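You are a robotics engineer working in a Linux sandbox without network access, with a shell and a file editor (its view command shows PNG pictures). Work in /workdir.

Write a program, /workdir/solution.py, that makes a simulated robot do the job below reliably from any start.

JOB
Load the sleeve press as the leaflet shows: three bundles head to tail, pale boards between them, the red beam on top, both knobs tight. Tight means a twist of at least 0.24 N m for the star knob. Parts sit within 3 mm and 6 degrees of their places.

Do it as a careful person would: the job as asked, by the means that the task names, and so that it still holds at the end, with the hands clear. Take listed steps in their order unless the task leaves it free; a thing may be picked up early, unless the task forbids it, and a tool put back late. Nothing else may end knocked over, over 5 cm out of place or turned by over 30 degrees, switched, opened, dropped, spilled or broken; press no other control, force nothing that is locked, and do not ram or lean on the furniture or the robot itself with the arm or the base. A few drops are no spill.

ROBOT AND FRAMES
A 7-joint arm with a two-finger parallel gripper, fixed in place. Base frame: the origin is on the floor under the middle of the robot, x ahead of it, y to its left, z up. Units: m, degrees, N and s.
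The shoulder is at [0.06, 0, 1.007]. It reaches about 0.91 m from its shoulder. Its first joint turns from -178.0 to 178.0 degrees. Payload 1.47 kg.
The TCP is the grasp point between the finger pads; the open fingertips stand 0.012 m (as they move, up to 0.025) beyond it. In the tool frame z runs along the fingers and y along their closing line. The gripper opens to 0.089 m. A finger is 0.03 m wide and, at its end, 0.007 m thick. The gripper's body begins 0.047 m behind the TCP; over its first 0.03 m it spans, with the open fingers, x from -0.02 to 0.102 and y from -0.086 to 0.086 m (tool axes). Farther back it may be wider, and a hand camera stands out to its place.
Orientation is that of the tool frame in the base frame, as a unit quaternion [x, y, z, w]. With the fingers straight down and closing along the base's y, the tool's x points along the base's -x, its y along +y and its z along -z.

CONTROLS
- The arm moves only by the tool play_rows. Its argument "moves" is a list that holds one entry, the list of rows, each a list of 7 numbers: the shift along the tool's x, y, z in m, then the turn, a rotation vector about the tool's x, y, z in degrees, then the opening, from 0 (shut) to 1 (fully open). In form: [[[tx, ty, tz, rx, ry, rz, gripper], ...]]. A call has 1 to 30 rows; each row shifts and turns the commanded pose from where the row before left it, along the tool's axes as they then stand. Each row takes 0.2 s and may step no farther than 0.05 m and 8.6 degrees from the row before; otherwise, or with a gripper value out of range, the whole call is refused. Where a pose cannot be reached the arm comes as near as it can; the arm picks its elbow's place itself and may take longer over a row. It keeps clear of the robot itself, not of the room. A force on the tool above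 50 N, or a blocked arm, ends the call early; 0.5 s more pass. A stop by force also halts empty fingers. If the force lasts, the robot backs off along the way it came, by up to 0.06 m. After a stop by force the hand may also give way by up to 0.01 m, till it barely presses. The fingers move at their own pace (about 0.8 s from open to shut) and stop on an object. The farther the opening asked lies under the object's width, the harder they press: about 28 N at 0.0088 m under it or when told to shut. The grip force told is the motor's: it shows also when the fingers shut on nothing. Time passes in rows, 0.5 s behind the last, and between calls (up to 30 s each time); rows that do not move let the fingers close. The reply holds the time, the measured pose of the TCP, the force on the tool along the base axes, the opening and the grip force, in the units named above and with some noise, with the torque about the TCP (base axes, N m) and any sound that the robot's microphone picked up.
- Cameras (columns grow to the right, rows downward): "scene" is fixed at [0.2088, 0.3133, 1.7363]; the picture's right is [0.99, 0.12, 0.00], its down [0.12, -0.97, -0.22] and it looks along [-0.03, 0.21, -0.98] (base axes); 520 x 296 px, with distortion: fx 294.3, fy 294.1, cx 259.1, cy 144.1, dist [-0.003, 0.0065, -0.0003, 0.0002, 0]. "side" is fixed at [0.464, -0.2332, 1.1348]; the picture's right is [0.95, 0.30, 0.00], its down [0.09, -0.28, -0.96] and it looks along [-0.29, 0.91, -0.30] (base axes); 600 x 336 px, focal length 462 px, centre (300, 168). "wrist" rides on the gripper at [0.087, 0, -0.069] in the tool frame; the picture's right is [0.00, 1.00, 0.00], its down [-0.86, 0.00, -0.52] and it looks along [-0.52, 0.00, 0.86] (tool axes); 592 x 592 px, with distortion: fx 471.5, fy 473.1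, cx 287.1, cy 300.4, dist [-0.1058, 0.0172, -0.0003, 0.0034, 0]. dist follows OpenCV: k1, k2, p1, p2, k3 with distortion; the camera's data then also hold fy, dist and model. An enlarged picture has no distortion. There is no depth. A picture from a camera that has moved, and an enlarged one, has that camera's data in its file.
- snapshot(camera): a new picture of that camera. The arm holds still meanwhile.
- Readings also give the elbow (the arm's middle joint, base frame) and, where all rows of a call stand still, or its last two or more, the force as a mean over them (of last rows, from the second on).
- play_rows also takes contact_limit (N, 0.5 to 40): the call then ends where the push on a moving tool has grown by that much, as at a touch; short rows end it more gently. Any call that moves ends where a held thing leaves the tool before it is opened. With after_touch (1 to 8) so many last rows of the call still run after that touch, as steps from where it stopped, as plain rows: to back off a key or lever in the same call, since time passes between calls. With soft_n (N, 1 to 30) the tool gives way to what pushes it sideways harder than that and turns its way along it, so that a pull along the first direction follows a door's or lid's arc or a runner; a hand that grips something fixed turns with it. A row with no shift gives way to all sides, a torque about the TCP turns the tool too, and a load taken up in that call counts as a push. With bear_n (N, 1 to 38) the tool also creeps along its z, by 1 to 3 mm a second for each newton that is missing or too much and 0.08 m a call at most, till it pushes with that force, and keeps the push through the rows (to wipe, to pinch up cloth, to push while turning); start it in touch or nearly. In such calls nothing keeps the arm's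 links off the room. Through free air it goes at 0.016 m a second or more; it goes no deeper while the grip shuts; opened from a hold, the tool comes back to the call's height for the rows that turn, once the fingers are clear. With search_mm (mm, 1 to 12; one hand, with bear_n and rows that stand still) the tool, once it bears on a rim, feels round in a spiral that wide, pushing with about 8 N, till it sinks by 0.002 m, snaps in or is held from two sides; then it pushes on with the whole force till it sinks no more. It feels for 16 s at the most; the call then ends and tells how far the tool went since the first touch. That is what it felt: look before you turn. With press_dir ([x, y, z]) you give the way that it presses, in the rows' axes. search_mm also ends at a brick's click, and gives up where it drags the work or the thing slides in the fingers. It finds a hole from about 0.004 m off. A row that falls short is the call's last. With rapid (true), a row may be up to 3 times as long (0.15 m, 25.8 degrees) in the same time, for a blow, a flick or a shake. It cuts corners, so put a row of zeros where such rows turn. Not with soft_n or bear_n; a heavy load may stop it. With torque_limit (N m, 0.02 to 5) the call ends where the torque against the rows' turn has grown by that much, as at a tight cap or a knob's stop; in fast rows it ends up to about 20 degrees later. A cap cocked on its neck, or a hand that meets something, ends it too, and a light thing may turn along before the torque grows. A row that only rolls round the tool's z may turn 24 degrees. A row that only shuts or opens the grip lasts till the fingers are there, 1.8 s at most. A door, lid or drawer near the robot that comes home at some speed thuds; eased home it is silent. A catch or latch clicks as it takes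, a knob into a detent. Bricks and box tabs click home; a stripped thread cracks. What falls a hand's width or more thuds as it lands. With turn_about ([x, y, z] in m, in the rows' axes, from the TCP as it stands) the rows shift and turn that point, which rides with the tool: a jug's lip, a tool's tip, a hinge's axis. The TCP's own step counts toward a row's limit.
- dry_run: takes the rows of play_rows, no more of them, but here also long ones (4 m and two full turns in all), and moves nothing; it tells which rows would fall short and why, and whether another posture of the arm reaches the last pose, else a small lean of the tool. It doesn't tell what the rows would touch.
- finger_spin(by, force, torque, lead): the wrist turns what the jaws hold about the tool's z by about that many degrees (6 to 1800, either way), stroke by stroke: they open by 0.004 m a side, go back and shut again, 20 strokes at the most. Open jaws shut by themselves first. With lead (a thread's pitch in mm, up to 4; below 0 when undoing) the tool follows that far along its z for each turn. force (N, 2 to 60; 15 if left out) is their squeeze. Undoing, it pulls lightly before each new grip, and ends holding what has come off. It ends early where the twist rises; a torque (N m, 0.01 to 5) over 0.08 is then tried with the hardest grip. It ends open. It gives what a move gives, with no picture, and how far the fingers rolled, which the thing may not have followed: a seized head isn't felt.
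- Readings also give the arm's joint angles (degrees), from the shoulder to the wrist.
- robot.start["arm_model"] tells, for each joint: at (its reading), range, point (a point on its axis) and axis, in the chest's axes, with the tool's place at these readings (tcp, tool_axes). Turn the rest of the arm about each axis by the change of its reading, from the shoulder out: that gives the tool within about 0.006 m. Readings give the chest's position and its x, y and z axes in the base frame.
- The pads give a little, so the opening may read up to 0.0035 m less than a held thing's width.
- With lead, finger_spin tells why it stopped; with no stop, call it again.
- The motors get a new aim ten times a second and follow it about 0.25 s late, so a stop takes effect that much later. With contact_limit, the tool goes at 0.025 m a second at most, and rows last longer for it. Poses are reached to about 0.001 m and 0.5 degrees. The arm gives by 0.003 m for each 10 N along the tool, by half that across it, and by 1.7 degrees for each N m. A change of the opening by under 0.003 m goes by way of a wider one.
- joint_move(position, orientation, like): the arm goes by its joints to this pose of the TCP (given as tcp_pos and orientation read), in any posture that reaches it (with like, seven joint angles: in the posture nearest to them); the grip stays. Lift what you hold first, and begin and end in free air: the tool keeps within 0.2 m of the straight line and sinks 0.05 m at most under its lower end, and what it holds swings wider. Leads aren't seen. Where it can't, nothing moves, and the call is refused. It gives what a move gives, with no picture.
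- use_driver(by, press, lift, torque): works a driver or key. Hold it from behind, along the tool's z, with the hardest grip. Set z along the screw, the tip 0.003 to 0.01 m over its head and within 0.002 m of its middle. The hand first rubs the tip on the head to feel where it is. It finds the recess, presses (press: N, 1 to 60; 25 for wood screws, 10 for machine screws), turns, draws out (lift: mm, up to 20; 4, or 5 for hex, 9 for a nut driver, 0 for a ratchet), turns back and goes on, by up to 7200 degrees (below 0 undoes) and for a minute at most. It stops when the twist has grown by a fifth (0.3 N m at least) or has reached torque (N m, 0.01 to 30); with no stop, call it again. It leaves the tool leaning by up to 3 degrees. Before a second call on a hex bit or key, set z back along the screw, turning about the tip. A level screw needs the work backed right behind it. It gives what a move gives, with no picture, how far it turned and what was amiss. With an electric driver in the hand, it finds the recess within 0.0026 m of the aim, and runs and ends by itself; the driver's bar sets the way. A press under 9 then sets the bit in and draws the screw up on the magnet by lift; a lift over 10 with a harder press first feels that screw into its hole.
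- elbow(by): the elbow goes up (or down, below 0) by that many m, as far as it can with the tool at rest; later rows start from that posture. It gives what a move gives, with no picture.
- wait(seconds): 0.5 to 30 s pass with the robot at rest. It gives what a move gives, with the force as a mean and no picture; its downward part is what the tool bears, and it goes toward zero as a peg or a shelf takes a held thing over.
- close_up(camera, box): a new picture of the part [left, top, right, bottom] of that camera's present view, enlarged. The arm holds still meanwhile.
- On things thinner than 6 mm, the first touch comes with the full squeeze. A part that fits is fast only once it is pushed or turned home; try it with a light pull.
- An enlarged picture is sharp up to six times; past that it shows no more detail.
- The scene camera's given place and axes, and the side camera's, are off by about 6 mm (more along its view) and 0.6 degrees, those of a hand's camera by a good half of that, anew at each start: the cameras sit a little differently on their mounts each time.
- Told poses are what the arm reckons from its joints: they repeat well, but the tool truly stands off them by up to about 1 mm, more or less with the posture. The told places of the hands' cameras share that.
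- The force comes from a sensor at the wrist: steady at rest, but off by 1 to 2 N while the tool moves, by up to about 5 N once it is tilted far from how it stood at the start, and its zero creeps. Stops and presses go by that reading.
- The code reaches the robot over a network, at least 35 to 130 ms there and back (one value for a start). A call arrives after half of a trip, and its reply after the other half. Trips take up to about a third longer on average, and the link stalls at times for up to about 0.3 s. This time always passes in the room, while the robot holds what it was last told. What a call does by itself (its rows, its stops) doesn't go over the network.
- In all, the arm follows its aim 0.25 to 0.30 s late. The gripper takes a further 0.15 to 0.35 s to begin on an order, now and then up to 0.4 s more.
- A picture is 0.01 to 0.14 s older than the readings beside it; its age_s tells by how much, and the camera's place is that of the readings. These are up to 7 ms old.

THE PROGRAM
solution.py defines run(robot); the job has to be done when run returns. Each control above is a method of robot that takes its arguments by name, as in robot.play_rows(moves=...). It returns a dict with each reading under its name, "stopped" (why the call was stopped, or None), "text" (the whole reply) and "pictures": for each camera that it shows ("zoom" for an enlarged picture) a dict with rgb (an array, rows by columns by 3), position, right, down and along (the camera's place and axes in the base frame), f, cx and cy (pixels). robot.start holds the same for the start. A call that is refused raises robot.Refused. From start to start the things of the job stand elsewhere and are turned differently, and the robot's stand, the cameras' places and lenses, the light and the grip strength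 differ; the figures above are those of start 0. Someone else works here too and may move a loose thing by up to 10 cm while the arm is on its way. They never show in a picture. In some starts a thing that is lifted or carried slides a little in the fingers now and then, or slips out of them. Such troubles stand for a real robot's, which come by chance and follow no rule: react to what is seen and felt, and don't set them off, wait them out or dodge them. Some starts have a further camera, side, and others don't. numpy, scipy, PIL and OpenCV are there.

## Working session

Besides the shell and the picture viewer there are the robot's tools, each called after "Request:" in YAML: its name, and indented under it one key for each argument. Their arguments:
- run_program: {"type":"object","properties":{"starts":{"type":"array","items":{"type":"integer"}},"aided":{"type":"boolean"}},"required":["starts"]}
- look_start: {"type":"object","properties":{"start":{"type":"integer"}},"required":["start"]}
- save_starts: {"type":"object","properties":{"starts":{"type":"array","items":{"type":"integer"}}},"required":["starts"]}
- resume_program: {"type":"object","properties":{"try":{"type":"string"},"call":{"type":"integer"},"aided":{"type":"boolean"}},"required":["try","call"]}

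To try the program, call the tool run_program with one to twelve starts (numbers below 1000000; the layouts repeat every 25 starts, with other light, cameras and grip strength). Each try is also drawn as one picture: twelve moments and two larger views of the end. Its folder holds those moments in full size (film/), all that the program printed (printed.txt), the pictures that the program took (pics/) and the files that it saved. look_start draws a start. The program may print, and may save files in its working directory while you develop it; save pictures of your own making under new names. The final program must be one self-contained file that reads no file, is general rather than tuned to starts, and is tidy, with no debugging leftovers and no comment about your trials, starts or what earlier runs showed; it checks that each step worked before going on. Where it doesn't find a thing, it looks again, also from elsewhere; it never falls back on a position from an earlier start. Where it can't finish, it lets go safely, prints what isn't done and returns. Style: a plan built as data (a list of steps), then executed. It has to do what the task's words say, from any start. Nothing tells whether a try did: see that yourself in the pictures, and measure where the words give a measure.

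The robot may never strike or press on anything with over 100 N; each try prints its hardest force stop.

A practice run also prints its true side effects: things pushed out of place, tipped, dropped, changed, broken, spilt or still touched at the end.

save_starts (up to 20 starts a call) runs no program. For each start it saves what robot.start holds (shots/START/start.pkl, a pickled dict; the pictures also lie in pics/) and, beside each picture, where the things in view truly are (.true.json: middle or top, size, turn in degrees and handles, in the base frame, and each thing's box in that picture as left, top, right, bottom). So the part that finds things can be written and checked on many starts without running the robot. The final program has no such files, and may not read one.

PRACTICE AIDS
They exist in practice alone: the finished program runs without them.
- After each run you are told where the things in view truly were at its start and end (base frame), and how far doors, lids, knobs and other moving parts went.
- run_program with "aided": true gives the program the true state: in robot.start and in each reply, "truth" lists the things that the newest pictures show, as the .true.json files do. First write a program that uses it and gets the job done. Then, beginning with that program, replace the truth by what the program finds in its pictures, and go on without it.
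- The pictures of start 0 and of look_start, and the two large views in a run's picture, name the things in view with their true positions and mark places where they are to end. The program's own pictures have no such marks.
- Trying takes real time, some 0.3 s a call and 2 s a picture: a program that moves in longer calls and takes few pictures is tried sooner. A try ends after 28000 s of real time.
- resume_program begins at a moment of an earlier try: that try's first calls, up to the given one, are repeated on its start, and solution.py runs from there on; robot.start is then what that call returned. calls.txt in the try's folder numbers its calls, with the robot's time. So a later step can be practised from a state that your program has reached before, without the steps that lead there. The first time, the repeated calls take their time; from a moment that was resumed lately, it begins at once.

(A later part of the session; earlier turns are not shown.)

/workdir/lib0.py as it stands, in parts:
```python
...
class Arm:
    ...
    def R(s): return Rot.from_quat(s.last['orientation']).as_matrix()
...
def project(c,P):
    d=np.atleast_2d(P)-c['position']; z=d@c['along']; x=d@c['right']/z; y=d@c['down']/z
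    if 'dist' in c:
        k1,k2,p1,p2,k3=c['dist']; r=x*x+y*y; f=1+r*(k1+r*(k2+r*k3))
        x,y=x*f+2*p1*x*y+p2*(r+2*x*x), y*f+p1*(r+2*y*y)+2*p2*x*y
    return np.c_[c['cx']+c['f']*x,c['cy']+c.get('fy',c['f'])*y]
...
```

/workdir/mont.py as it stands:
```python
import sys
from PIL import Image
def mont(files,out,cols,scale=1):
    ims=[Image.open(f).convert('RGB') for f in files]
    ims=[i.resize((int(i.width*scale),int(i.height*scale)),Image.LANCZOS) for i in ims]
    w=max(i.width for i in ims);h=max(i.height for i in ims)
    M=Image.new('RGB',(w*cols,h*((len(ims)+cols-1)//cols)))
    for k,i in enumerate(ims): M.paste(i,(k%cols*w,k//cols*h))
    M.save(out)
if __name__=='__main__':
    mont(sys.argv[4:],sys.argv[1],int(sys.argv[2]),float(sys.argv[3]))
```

```bash
cd /workdir; cat solution.py | tail -n 45; ls runs; ls runs/015_start26 runs/015_start26/pics; python3 - <<'E'
import json
L=json.load(open('/workdir/runs/015_start26/log.json'))
for e in L: print({k:(v if k!='truth' else len(v)) for k,v in e.items()})
print(L[0]['truth'])
E
cat runs/015_start26/pics/$(ls runs/015_start26/pics | grep wrist.json | sed -n 3p)
```

```text
        P=s.path(p,R,step,turn)
        s.play(P+[P[-1]]*still,**k)
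        s.show(tag,p,R)
        return s.last
    def exact(s,p,R=None,g=None,tag=''):
        R=s.cR if R is None else R; p=np.array(p,float)
        s.go(p,R,g,still=2,tag=tag)
        for _ in range(3):
            if np.linalg.norm(s.p-p)<0.00035 and Rot.from_matrix(s.R@R.T).magnitude()<np.radians(.3): break
            s.go(p,R,still=2,tag='  fix')
    def show(s,tag,p=None,R=None):
        p=s.cp if p is None else p; R=s.cR if R is None else R; l=s.last
        print(tag,'t',l['clock'],'z',l['tcp_pos'][2],'e',((s.p-p)*1000).round(1),np.degrees(Rot.from_matrix(s.R@R.T).as_rotvec()).round(1),'F',l['contact_force'],l['wrist_torque'],'w',l['grip_width'],l['finger_force'],'J',np.round(l['joint angles']).astype(int),'S',round(stretch(s.p,s.R),3))
    def grip(s,g,n=2):
        s.play([(s.cp,s.cR,g)]*n); s.show('grip')
def kit_from_truth(truth):
    bm=[t for t in truth if t['name']=='red beam'][0]
    yaw=bm['yaw']-90
    R=Rz(yaw)
    c=np.array(bm['centre'])-R@[0.175,0.02,0]; c[2]=0
    return yaw,(lambda x,y,z:c+R@[x,y,z])
import json
def look(P,h,t,d):
    R=hand(h,t); ray=np.array([-np.sin(np.radians(24)),0,np.cos(np.radians(24))])
    return P-R@(np.array([0.087,0,-0.069])+d*ray),R
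def run(robot):
    A=Arm(robot); A.show=lambda *a,**k:None; log=[]
    yaw,K=kit_from_truth(robot.start['truth'])
    def shot(tag,P,h,t,d,g=1):
        p,R=look(P,yaw+h,t,d)
        if stretch(p,R)>0.64: print('skip',tag,h,t,stretch(p,R)); return
        z=max(p[2],0.93)
        if A.cp[2]<0.925: A.go([*A.cp[:2],0.93],g=g)
        if p[2]<0.925: A.go([*p[:2],0.93] if stretch(np.array([*p[:2],0.93]),R)<0.64 else K(-.16,-.05,.93),R,g=g)
        A.go(p,R,g=g,still=2)
        r=robot.snapshot(camera='wrist'); log.append(dict(tag=tag,truth=r['truth'],tcp=A.last['tcp_pos'],q=A.last['orientation'],w=A.last['grip_width'],J=A.last['joint angles']))
        return r['truth']
    for h,t,d in [(215,15,.26),(180,20,.27),(135,30,.28),(90,10,.27),(55,28,.28)]:
        shot('cal',K(0,0,.768),h,t,d)
    tr=[]
    for x in (-.17,.17): tr+=shot('survey',K(x,-.03,.76),90,28,.40) or []
    for name,near,h,t,d,g in [('knob',(.26,-.03),180,20,.17,.6),('beam',(.175,.02),90,20,.22,.65),('bundle',(0,-.148),180,13,.2,.75),('pressing',(-.177,.02),90,20,.22,.84)]:
        o=min([o for o in tr if name in o['name']],key=lambda o:np.linalg.norm(o['centre']-K(*near,.76)))
        shot(name,np.array(o['centre']),h,t,d,g)
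    json.dump(log,open('log.json','w'))
003_start7
004_start0
005_start0
006_start0
007_start0
008_start0
009_start0
010_start0
011_start0
012_start0
013_start0
014_start0
015_start26
015_start27
015_start32
015_start43
015_start45
015_start46
runs/015_start26:
calls.txt
film
film.png
log.json
pics
printed.txt
solution.py

runs/015_start26/pics:
000_scene.json
000_scene.png
000_side.json
000_side.png
000_wrist.json
000_wrist.png
002_wrist.json
002_wrist.png
005_wrist.json
005_wrist.png
007_wrist.json
007_wrist.png
010_wrist.json
010_wrist.png
012_wrist.json
012_wrist.png
014_wrist.json
014_wrist.png
017_wrist.json
017_wrist.png
021_wrist.json
021_wrist.png
026_wrist.json
026_wrist.png
031_wrist.json
031_wrist.png
036_wrist.json
036_wrist.png
{'tag': 'cal', 'truth': 11, 'tcp': [0.5994, 0.2985, 0.9354], 'q': [0.456, 0.88, 0.061, -0.117], 'w': 0.0889, 'J': [34.0, 33.7, -14.7, 76.9, 23.6, 75.3, -110.9]}
{'tag': 'cal', 'truth': 11, 'tcp': [0.5847, 0.2806, 0.9427], 'q': [0.698, 0.695, 0.123, -0.121], 'w': 0.0889, 'J': [38.1, 20.5, -18.5, 98.5, 29.7, 57.9, -83.7]}
{'tag': 'cal', 'truth': 11, 'tcp': [0.5356, 0.2707, 0.9431], 'q': [0.893, 0.369, 0.239, -0.099], 'w': 0.0889, 'J': [48.2, 1.4, -19.2, 130.8, 24.4, 20.4, -36.6]}
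{'tag': 'cal', 'truth': 11, 'tcp': [0.5763, 0.3202, 0.9466], 'q': [0.996, 0.0, 0.086, -0.001], 'w': 0.0889, 'J': [56.3, 23.4, -27.1, 95.0, 6.5, 55.6, 28.6]}
{'tag': 'cal', 'truth': 11, 'tcp': [0.5328, 0.3563, 0.9463], 'q': [0.925, -0.292, 0.233, 0.074], 'w': 0.0889, 'J': [78.6, 25.6, -38.6, 98.1, -14.5, 56.5, 86.2]}
{'tag': 'survey', 'truth': 10, 'tcp': [0.4828, 0.4901, 1.0568], 'q': [0.97, 0.002, 0.242, 0.0], 'w': 0.0889, 'J': [78.3, 22.9, -28.2, 82.8, -13.4, 60.4, 58.4]}
{'tag': 'survey', 'truth': 10, 'tcp': [0.4816, 0.15, 1.0567], 'q': [0.97, -0.002, 0.243, 0.0], 'w': 0.0889, 'J': [69.4, -32.2, -37.5, 133.5, -42.5, 54.6, 52.4]}
{'tag': 'knob', 'truth': 11, 'tcp': [0.5472, -0.0022, 0.8373], 'q': [0.698, 0.695, 0.122, -0.122], 'w': 0.0528, 'J': [100.8, -66.7, -94.8, 117.9, -53.2, 64.5, -60.7]}
{'tag': 'beam', 'truth': 11, 'tcp': [0.5618, 0.1449, 0.8951], 'q': [0.985, 0.003, 0.175, -0.003], 'w': 0.0581, 'J': [122.3, -20.5, -103.1, 128.3, -46.5, 35.0, 50.7]}
{'tag': 'bundle', 'truth': 10, 'tcp': [0.4369, 0.289, 0.8712], 'q': [0.702, 0.702, 0.08, -0.081], 'w': 0.0669, 'J': [132.0, -47.8, -91.5, 128.1, -49.7, 52.2, -21.4]}
{'tag': 'pressing', 'truth': 11, 'tcp': [0.5622, 0.4969, 0.8917], 'q': [0.985, -0.002, 0.174, -0.001], 'w': 0.0749, 'J': [86.1, 61.3, -65.0, 72.4, 45.1, 59.8, 27.7]}
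[{'name': 'yellow strapped bundle', 'centre': [0.437, 0.51, 0.762], 'size': [0.15, 0.057, 0.02], 'yaw': -87.0, 'tilt': 0, 'foot_top_z': [0.752, 0.772]}, {'name': 'pale pressing board', 'centre': [0.605, 0.582, 0.767], 'size': [0.22, 0.056, 0.01], 'yaw': 0.0, 'tilt': 0, 'foot_top_z': [0.762, 0.772]}, {'name': 'yellow strapped bundle', 'centre': [0.437, 0.32, 0.762], 'size': [0.15, 0.057, 0.02], 'yaw': -92.0, 'tilt': 0, 'foot_top_z': [0.752, 0.772]}, {'name': 'pale pressing board', 'centre': [0.605, 0.497, 0.767], 'size': [0.22, 0.056, 0.01], 'yaw': 0.0, 'tilt': 0, 'foot_top_z': [0.762, 0.772]}, {'name': 'yellow strapped bundle', 'centre': [0.437, 0.13, 0.762], 'size': [0.15, 0.057, 0.02], 'yaw': -86.0, 'tilt': 0, 'foot_top_z': [0.752, 0.772]}, {'name': 'red beam', 'centre': [0.605, 0.145, 0.77], 'size': [0.22, 0.04, 0.016], 'yaw': 0.0, 'tilt': 0, 'foot_top_z': [0.762, 0.778]}, {'name': 'star knob', 'centre': [0.548, 0.043, 0.762], 'size': [0.036, 0.036, 0.021], 'yaw': -24.0, 'tilt': 0, 'foot_top_z': [0.752, 0.773]}, {'name': 'star knob', 'centre': [0.651, 0.048, 0.762], 'size': [0.036, 0.036, 0.021], 'yaw': -136.0, 'tilt': 0, 'foot_top_z': [0.752, 0.773]}, {'name': 'iron press bed', 'centre': [0.585, 0.32, 0.816], 'size': [0.23, 0.084, 0.127], 'yaw': -90.0, 'tilt': 0, 'foot_top_z': [0.752, 0.879]}, {'name': 'press kit board', 'centre': [0.555, 0.32, 0.751], 'size': [0.62, 0.34, 0.022], 'yaw': -90.0, 'tilt': 0, 'foot_top_z': [0.74, 0.762]}, {'name': 'press leaflet', 'centre': [0.911, 0.267, 0.873], 'size': [0.42, 0.193, 0.265], 'yaw': -95.0, 'tilt': 0, 'foot_top_z': [0.74, 1.005]}]
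{"position": [0.5853, 0.3386, 1.0371], "right": [1.0, -0.0055, 0.0013], "down": [-0.0057, -0.981, 0.1937], "along": [0.0002, -0.1937, -0.981], "f": 471.5, "cx": 287.1, "cy": 300.4, "fy": 473.1, "dist": [-0.1058, 0.0172, -0.0003, 0.0034, 0], "model": "radial", "age_s": 0.062}
```

```bash
cd /workdir; python3 mont.py /tmp/m.png 4 0.7 runs/015_start26/pics/*wrist.png
```

```text
(no output)
```

View /tmp/m.png

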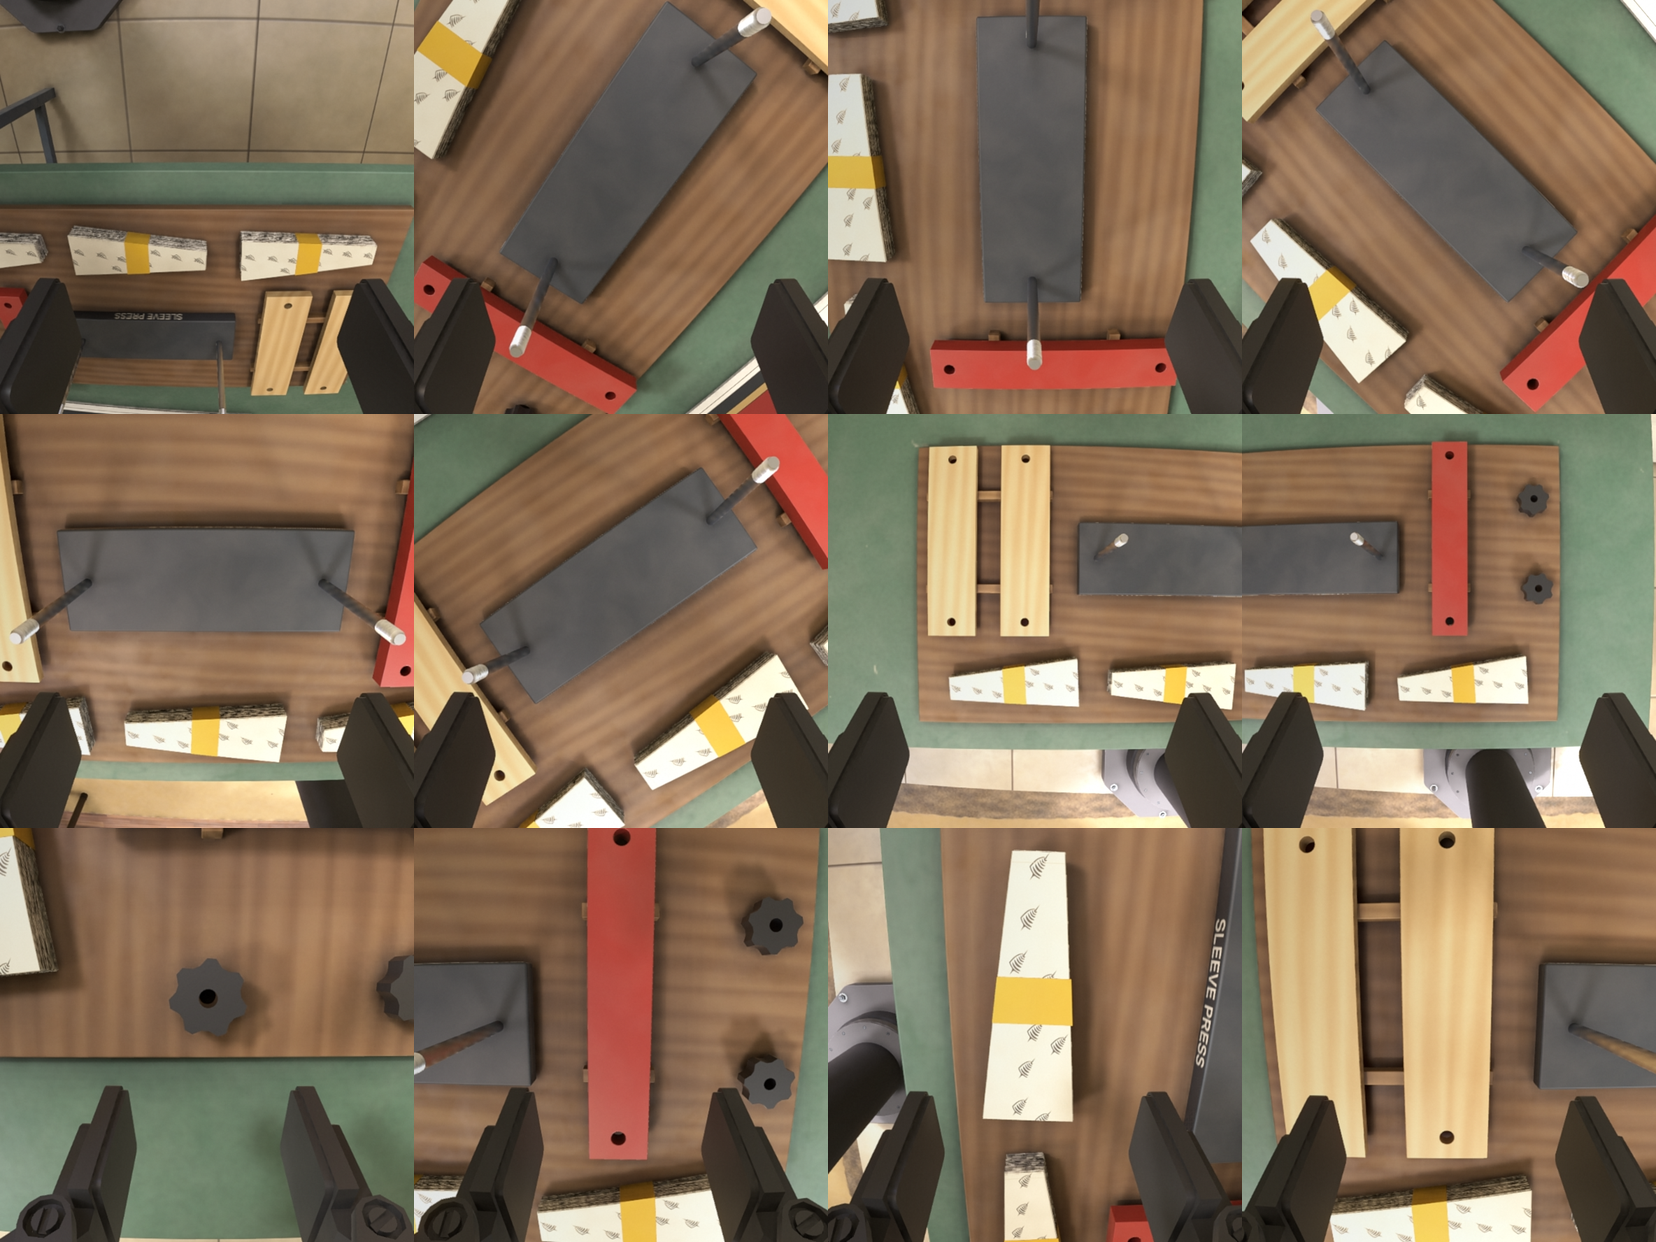

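```bash
cd /workdir; ls runs/010_start0/pics | grep wrist.png | tr '\n' ' '; grep -c . runs/010_start0/calls.txt; python3 mont.py /tmp/m.png 7 0.42 runs/010_start0/pics/*wrist.png; python3 mont.py /tmp/m2.png 5 0.7 $(for i in $(seq 0 24); do ls shots/$i/pics/*scene.png; done)
```

```text
000_wrist.png 003_wrist.png 006_wrist.png 008_wrist.png 013_wrist.png 019_wrist.png 027_wrist.png 033_wrist.png 035_wrist.png 037_wrist.png 042_wrist.png 048_wrist.png 056_wrist.png 062_wrist.png 064_wrist.png 066_wrist.png 071_wrist.png 078_wrist.png 082_wrist.png 090_wrist.png 092_wrist.png 094_wrist.png 099_wrist.png 105_wrist.png 112_wrist.png 118_wrist.png 120_wrist.png 122_wrist.png 127_wrist.png 131_wrist.png 134_wrist.png 136_wrist.png 140_wrist.png 146_wrist.png 153_wrist.png 159_wrist.png 161_wrist.png 163_wrist.png 168_wrist.png 173_wrist.png 180_wrist.png 186_wrist.png 188_wrist.png 190_wrist.png 194_wrist.png 200_wrist.png 207_wrist.png 212_wrist.png 214_wrist.png 216_wrist.png 221_wrist.png 230_wrist.png 198
```

View /tmp/m.png

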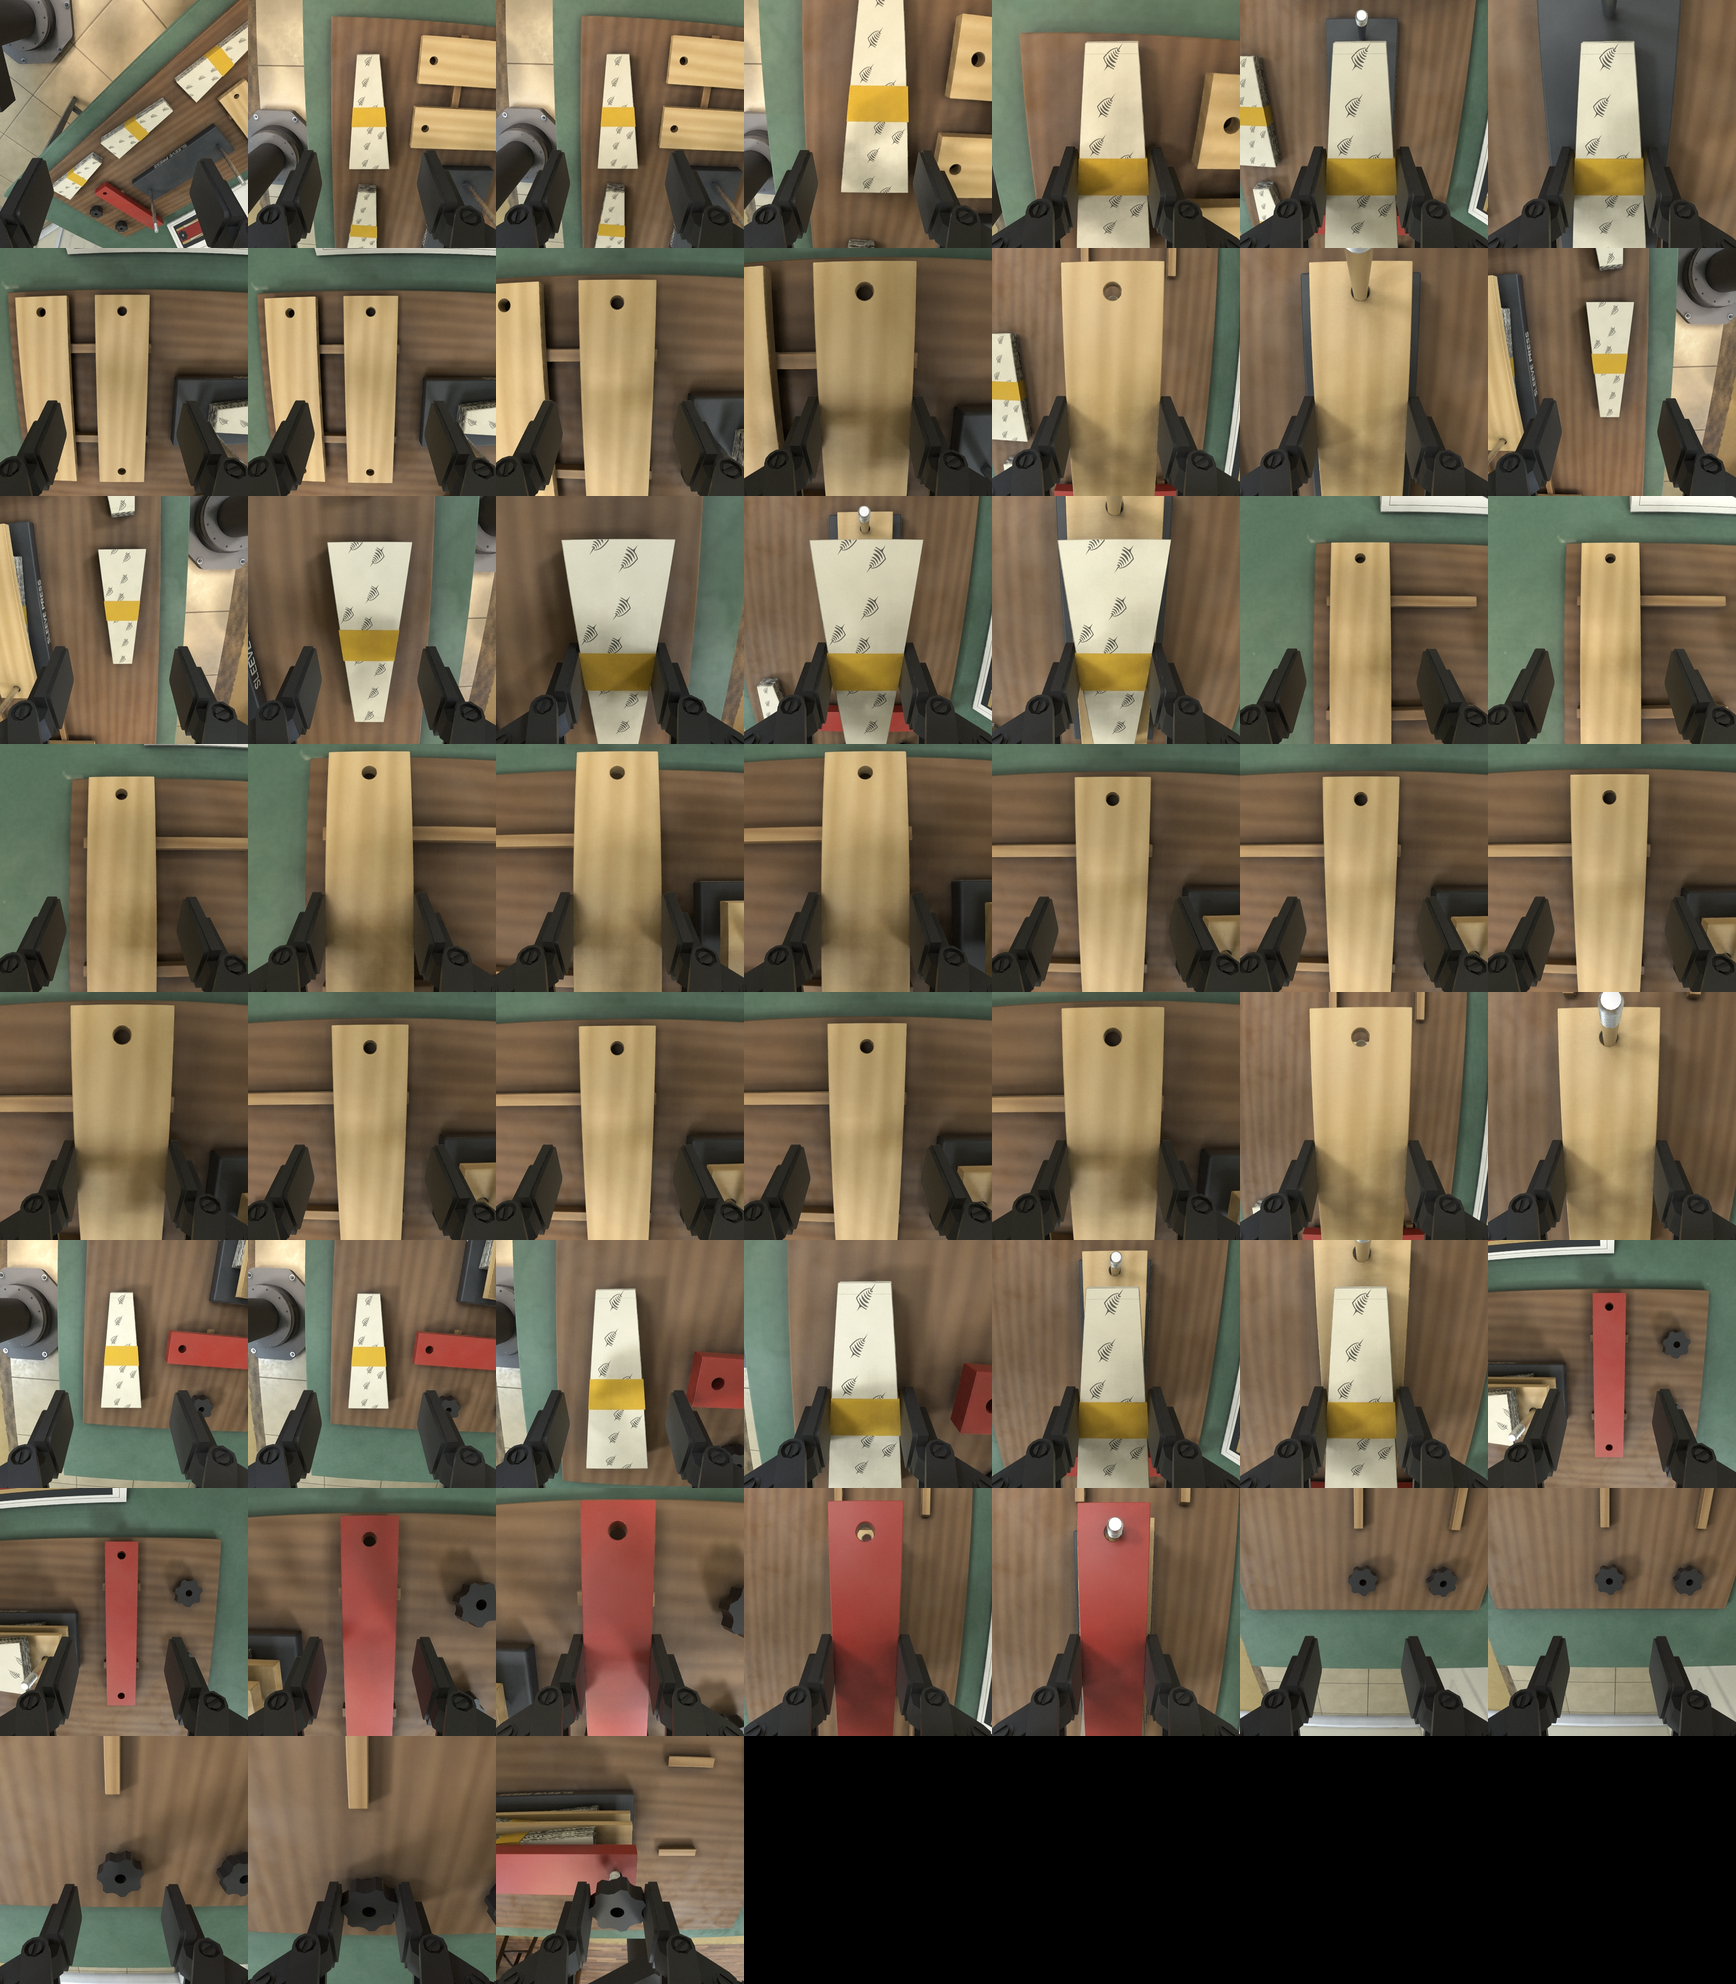

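View /tmp/m2.png

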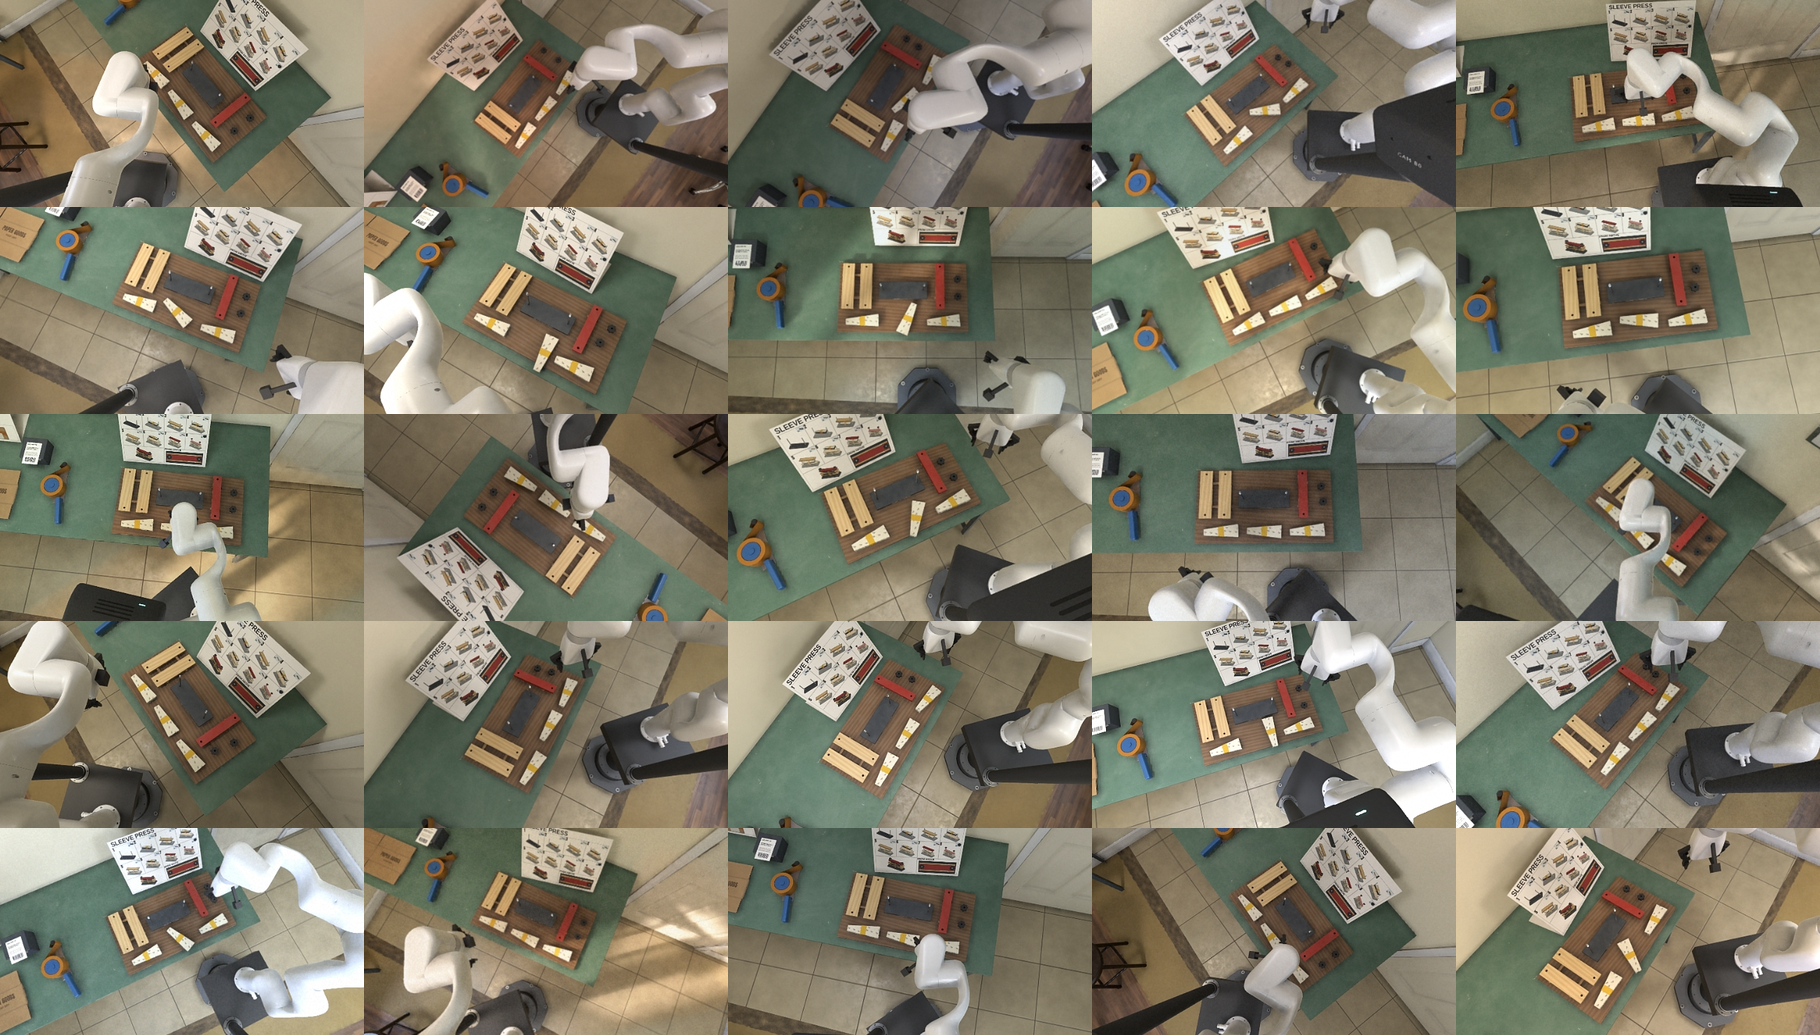

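```bash
cd /workdir; cat > dv.py <<'E'
import json,glob,pickle,numpy as np,cv2
from scipy.spatial.transform import Rotation as Rot
def loadpic(f):
    c=json.load(open(f[:-4]+'.json'))
    c['rgb']=cv2.imread(f)[:,:,::-1].copy()
    return c
def run15():
    for d in sorted(glob.glob('runs/015_start*')):
        L=json.load(open(d+'/log.json')); P=sorted(glob.glob(d+'/pics/*wrist.png'))[1:]
        yield d,[(e,loadpic(p)) for e,p in zip(L,P)]
def things(s):
    th={}
    for f in glob.glob(f'shots/{s%25}/pics/*.true.json'):
        for t in json.load(open(f))['things']: th[(t['name'],tuple(t['centre']))]=t
    return list(th.values())
def kit(th):
    bm=[t for t in th if t['name']=='red beam'][0]
    yaw=bm['yaw']-90; R=Rot.from_euler('z',yaw,degrees=True).as_matrix()
    c=np.array(bm['centre'])-R@[0.175,0.02,0]; c[2]=0
    return yaw,(lambda x,y,z:c+R@[x,y,z])
E
python3 - <<'E'
from dv import *
import lib0
ms=set()
for f in glob.glob('shots/*/pics/*.json'):
    if 'true' in f: continue
    c=json.load(open(f)); ms.add((f.split('_')[-1],c.get('model'),round(c['f']),tuple(c.get('dist',()))))
print(ms)
pts={'brown':[(-.05,.09,.752),(.05,.1,.752),(0,.11,.752),(-.1,-.075,.752),(.28,-.1,.752),(-.29,-.11,.752)],'green':[(-.35,0,.74),(.34,0,.74),(-.2,-.22,.74),(-.2,.17,.74)],'bed':[(0,0,.768),(.04,.02,.768),(-.04,-.02,.768)],
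'board':[(-.177,.02,.772),(-.262,.02,.772),(-.177,.07,.772),(-.262,-.03,.772)],'beam':[(.175,.02,.778),(.175,.07,.778),(.175,-.03,.778)],'strap':[(-.19,-.148,.772),(.19,-.148,.772)],'paper':[(-.15,-.146,.772),(.23,-.146,.772),(-.23,-.148,.772)]}
def stats(pics):
    out={k:[] for k in pts}
    for c,K in pics:
        for k in ('position','right','down','along'): c[k]=np.array(c[k])
        H,W=c['rgb'].shape[:2]
        for k,P in pts.items():
            for p in P:
                P3=K(*p)
                d=P3-c['position']
                if d@c['along']<0.6*np.linalg.norm(d): continue
                u,v=lib0.project(c,P3)[0]
                if 3<u<W-3 and 3<v<H-3 and (W<>0 if False else True) and (H!=592 or v<370): out[k].append(np.median(c['rgb'][int(v)-1:int(v)+2,int(u)-1:int(u)+2].reshape(-1,3),0))
    return out
E
python3 - <<'E'
from dv import *
import lib0
pts={'brown':[(-.05,.09,.752),(.05,.1,.752),(0,.11,.752),(-.1,-.075,.752),(.28,-.1,.752),(-.29,-.11,.752)],'green':[(-.35,0,.74),(.34,0,.74),(-.2,-.22,.74),(-.2,.17,.74)],'bed':[(0,0,.768),(.04,.02,.768),(-.04,-.02,.768)],
'board':[(-.177,.02,.772),(-.262,.02,.772),(-.177,.07,.772),(-.262,-.03,.772)],'beam':[(.175,.02,.778),(.175,.07,.778),(.175,-.03,.778)],'strap':[(-.19,-.148,.772),(.19,-.148,.772)],'paper':[(-.15,-.146,.772),(.23,-.146,.772),(-.23,-.148,.772)]}
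ms=set()
for f in glob.glob('shots/*/pics/*.json'):
    if 'true' in f: continue
    c=json.load(open(f)); ms.add((f.split('_')[-1],c.get('model'),round(c['f']),tuple(c.get('dist',()))))
print(len(ms),list(ms)[:6])
def stats(pics):
    out={k:[] for k in pts}
    for c,K in pics:
        for k in ('position','right','down','along'): c[k]=np.array(c[k])
        H,W=c['rgb'].shape[:2]
        for k,P in pts.items():
            for p in P:
                P3=K(*p); d=P3-c['position']
                if d@c['along']<0.6*np.linalg.norm(d): continue
                u,v=lib0.project(c,P3)[0]
                if 3<u<W-3 and 3<v<H-3 and (H!=592 or v<370): out[k].append(np.median(c['rgb'][int(v)-1:int(v)+2,int(u)-1:int(u)+2].reshape(-1,3),0))
    for k,v in out.items():
        l=np.log(np.array(v)+8); f=np.c_[l[:,0]-l[:,1],l[:,2]-l[:,1],np.exp(l.max(1))-8]
        print(k,len(v),*[np.percentile(f[:,i],[2,15,50,85,98]).round(2 if i<2 else 0) for i in range(3)])
W=[];S=[]
for s in range(25):
    yaw,K=kit(things(s)); W.append((loadpic(f'shots/{s}/pics/000_wrist.png') if 0 else loadpic(glob.glob(f'shots/{s}/pics/*wrist.png')[0]),K)); S.append((loadpic(glob.glob(f'shots/{s}/pics/*scene.png')[0]),K))
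print('scene');stats(S);print('wrist');stats(W)
W=[]
for d,L in run15():
    yaw,K=kit(things(int(d.split('start')[1]))); W+=[(p,K) for e,p in L]
print('run15');stats(W)
E
```

```text
29 [('scene.json', 'radial', 287, (-0.003, 0.0065, -0.0003, 0.0002, 0)), ('scene.json', 'radial', 311, (-0.003, 0.0065, -0.0003, 0.0002, 0)), ('scene.json', 'radial', 280, (-0.003, 0.0065, -0.0003, 0.0002, 0)), ('scene.json', 'radial', 315, (-0.003, 0.0065, -0.0003, 0.0002, 0)), ('scene.json', 'radial', 348, (-0.003, 0.0065, -0.0003, 0.0002, 0)), ('scene.json', 'radial', 251, (-0.003, 0.0065, -0.0003, 0.0002, 0))]
scene
brown 150 [0.05 0.2  0.23 0.27 0.34] [-0.34 -0.3  -0.25 -0.21 -0.11] [ 71.  91. 114. 131. 199.]
green 100 [-0.22 -0.2  -0.16 -0.12  0.04] [-0.24 -0.2  -0.16 -0.11 -0.05] [ 71.  87. 108. 133. 152.]
bed 75 [-0.07 -0.04 -0.01  0.01  0.06] [-0.07 -0.04  0.    0.06  0.07] [ 52.  59.  69.  83. 204.]
board 100 [0.06 0.14 0.16 0.2  0.27] [-0.4  -0.38 -0.32 -0.28 -0.25] [155. 182. 210. 233. 251.]
beam 75 [0.36 0.8  0.85 0.92 0.94] [-0.21 -0.19 -0.14 -0.1  -0.05] [106. 130. 145. 161. 195.]
strap 50 [-0.    0.12  0.21  0.23  0.26] [-1.06 -1.02 -0.91 -0.37 -0.03] [150. 178. 208. 232. 252.]
paper 75 [-0.01  0.02  0.04  0.08  0.12] [-0.2  -0.16 -0.12 -0.08 -0.05] [109. 184. 218. 249. 255.]
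wrist
brown 33 [0.15 0.21 0.24 0.3  0.36] [-0.37 -0.34 -0.29 -0.24 -0.2 ] [100. 112. 132. 153. 176.]
green 21 [-0.29 -0.19 -0.16 -0.13 -0.06] [-0.28 -0.21 -0.17 -0.12 -0.09] [ 96. 104. 116. 135. 159.]
bed 28 [-0.12 -0.06 -0.01  0.02  0.08] [-0.05 -0.04  0.    0.04  0.07] [56. 62. 72. 91. 99.]
board 13 [0.03 0.11 0.19 0.23 0.24] [-0.4  -0.39 -0.37 -0.34 -0.29] [186. 194. 219. 254. 255.]
beam 29 [0.74 0.8  0.88 0.93 0.96] [-0.26 -0.23 -0.16 -0.11 -0.09] [136. 161. 183. 214. 245.]
strap 24 [0.06 0.11 0.21 0.25 0.27] [-1.09 -1.04 -0.99 -0.88 -0.49] [185. 204. 229. 255. 255.]
paper 32 [-0.04  0.    0.05  0.09  0.13] [-0.18 -0.16 -0.13 -0.08 -0.02] [153. 180. 220. 255. 255.]
run15
brown 172 [0.14 0.17 0.23 0.27 0.28] [-0.33 -0.31 -0.28 -0.19 -0.14] [130. 141. 157. 179. 200.]
green 24 [-0.26 -0.21 -0.15 -0.11 -0.11] [-0.22 -0.21 -0.18 -0.09 -0.07] [111. 129. 145. 165. 178.]
bed 139 [-0.09 -0.03  0.    0.03  0.05] [-0.07 -0.03 -0.02  0.04  0.11] [ 74.  85.  98. 115. 148.]
board 50 [-0.    0.01  0.07  0.13  0.17] [-0.35 -0.31 -0.26 -0.19 -0.13] [216. 232. 252. 255. 255.]
beam 59 [0.67 0.72 0.8  0.87 0.94] [-0.21 -0.18 -0.13 -0.07 -0.01] [159. 182. 199. 233. 246.]  File "<stdin>", line 21
    if 3<u<W-3 and 3<v<H-3 and (W<>0 if False else True) and (H!=592 or v<370): out[k].append(np.median(c['rgb'][int(v)-1:int(v)+2,int(u)-1:int(u)+2].reshape(-1,3),0))
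                                 ^^
SyntaxError: invalid syntax
Traceback (most recent call last):
  File "<stdin>", line 31, in <module>
  File "<stdin>", line 22, in stats
IndexError: too many indices for array: array is 1-dimensional, but 2 were indexed
```

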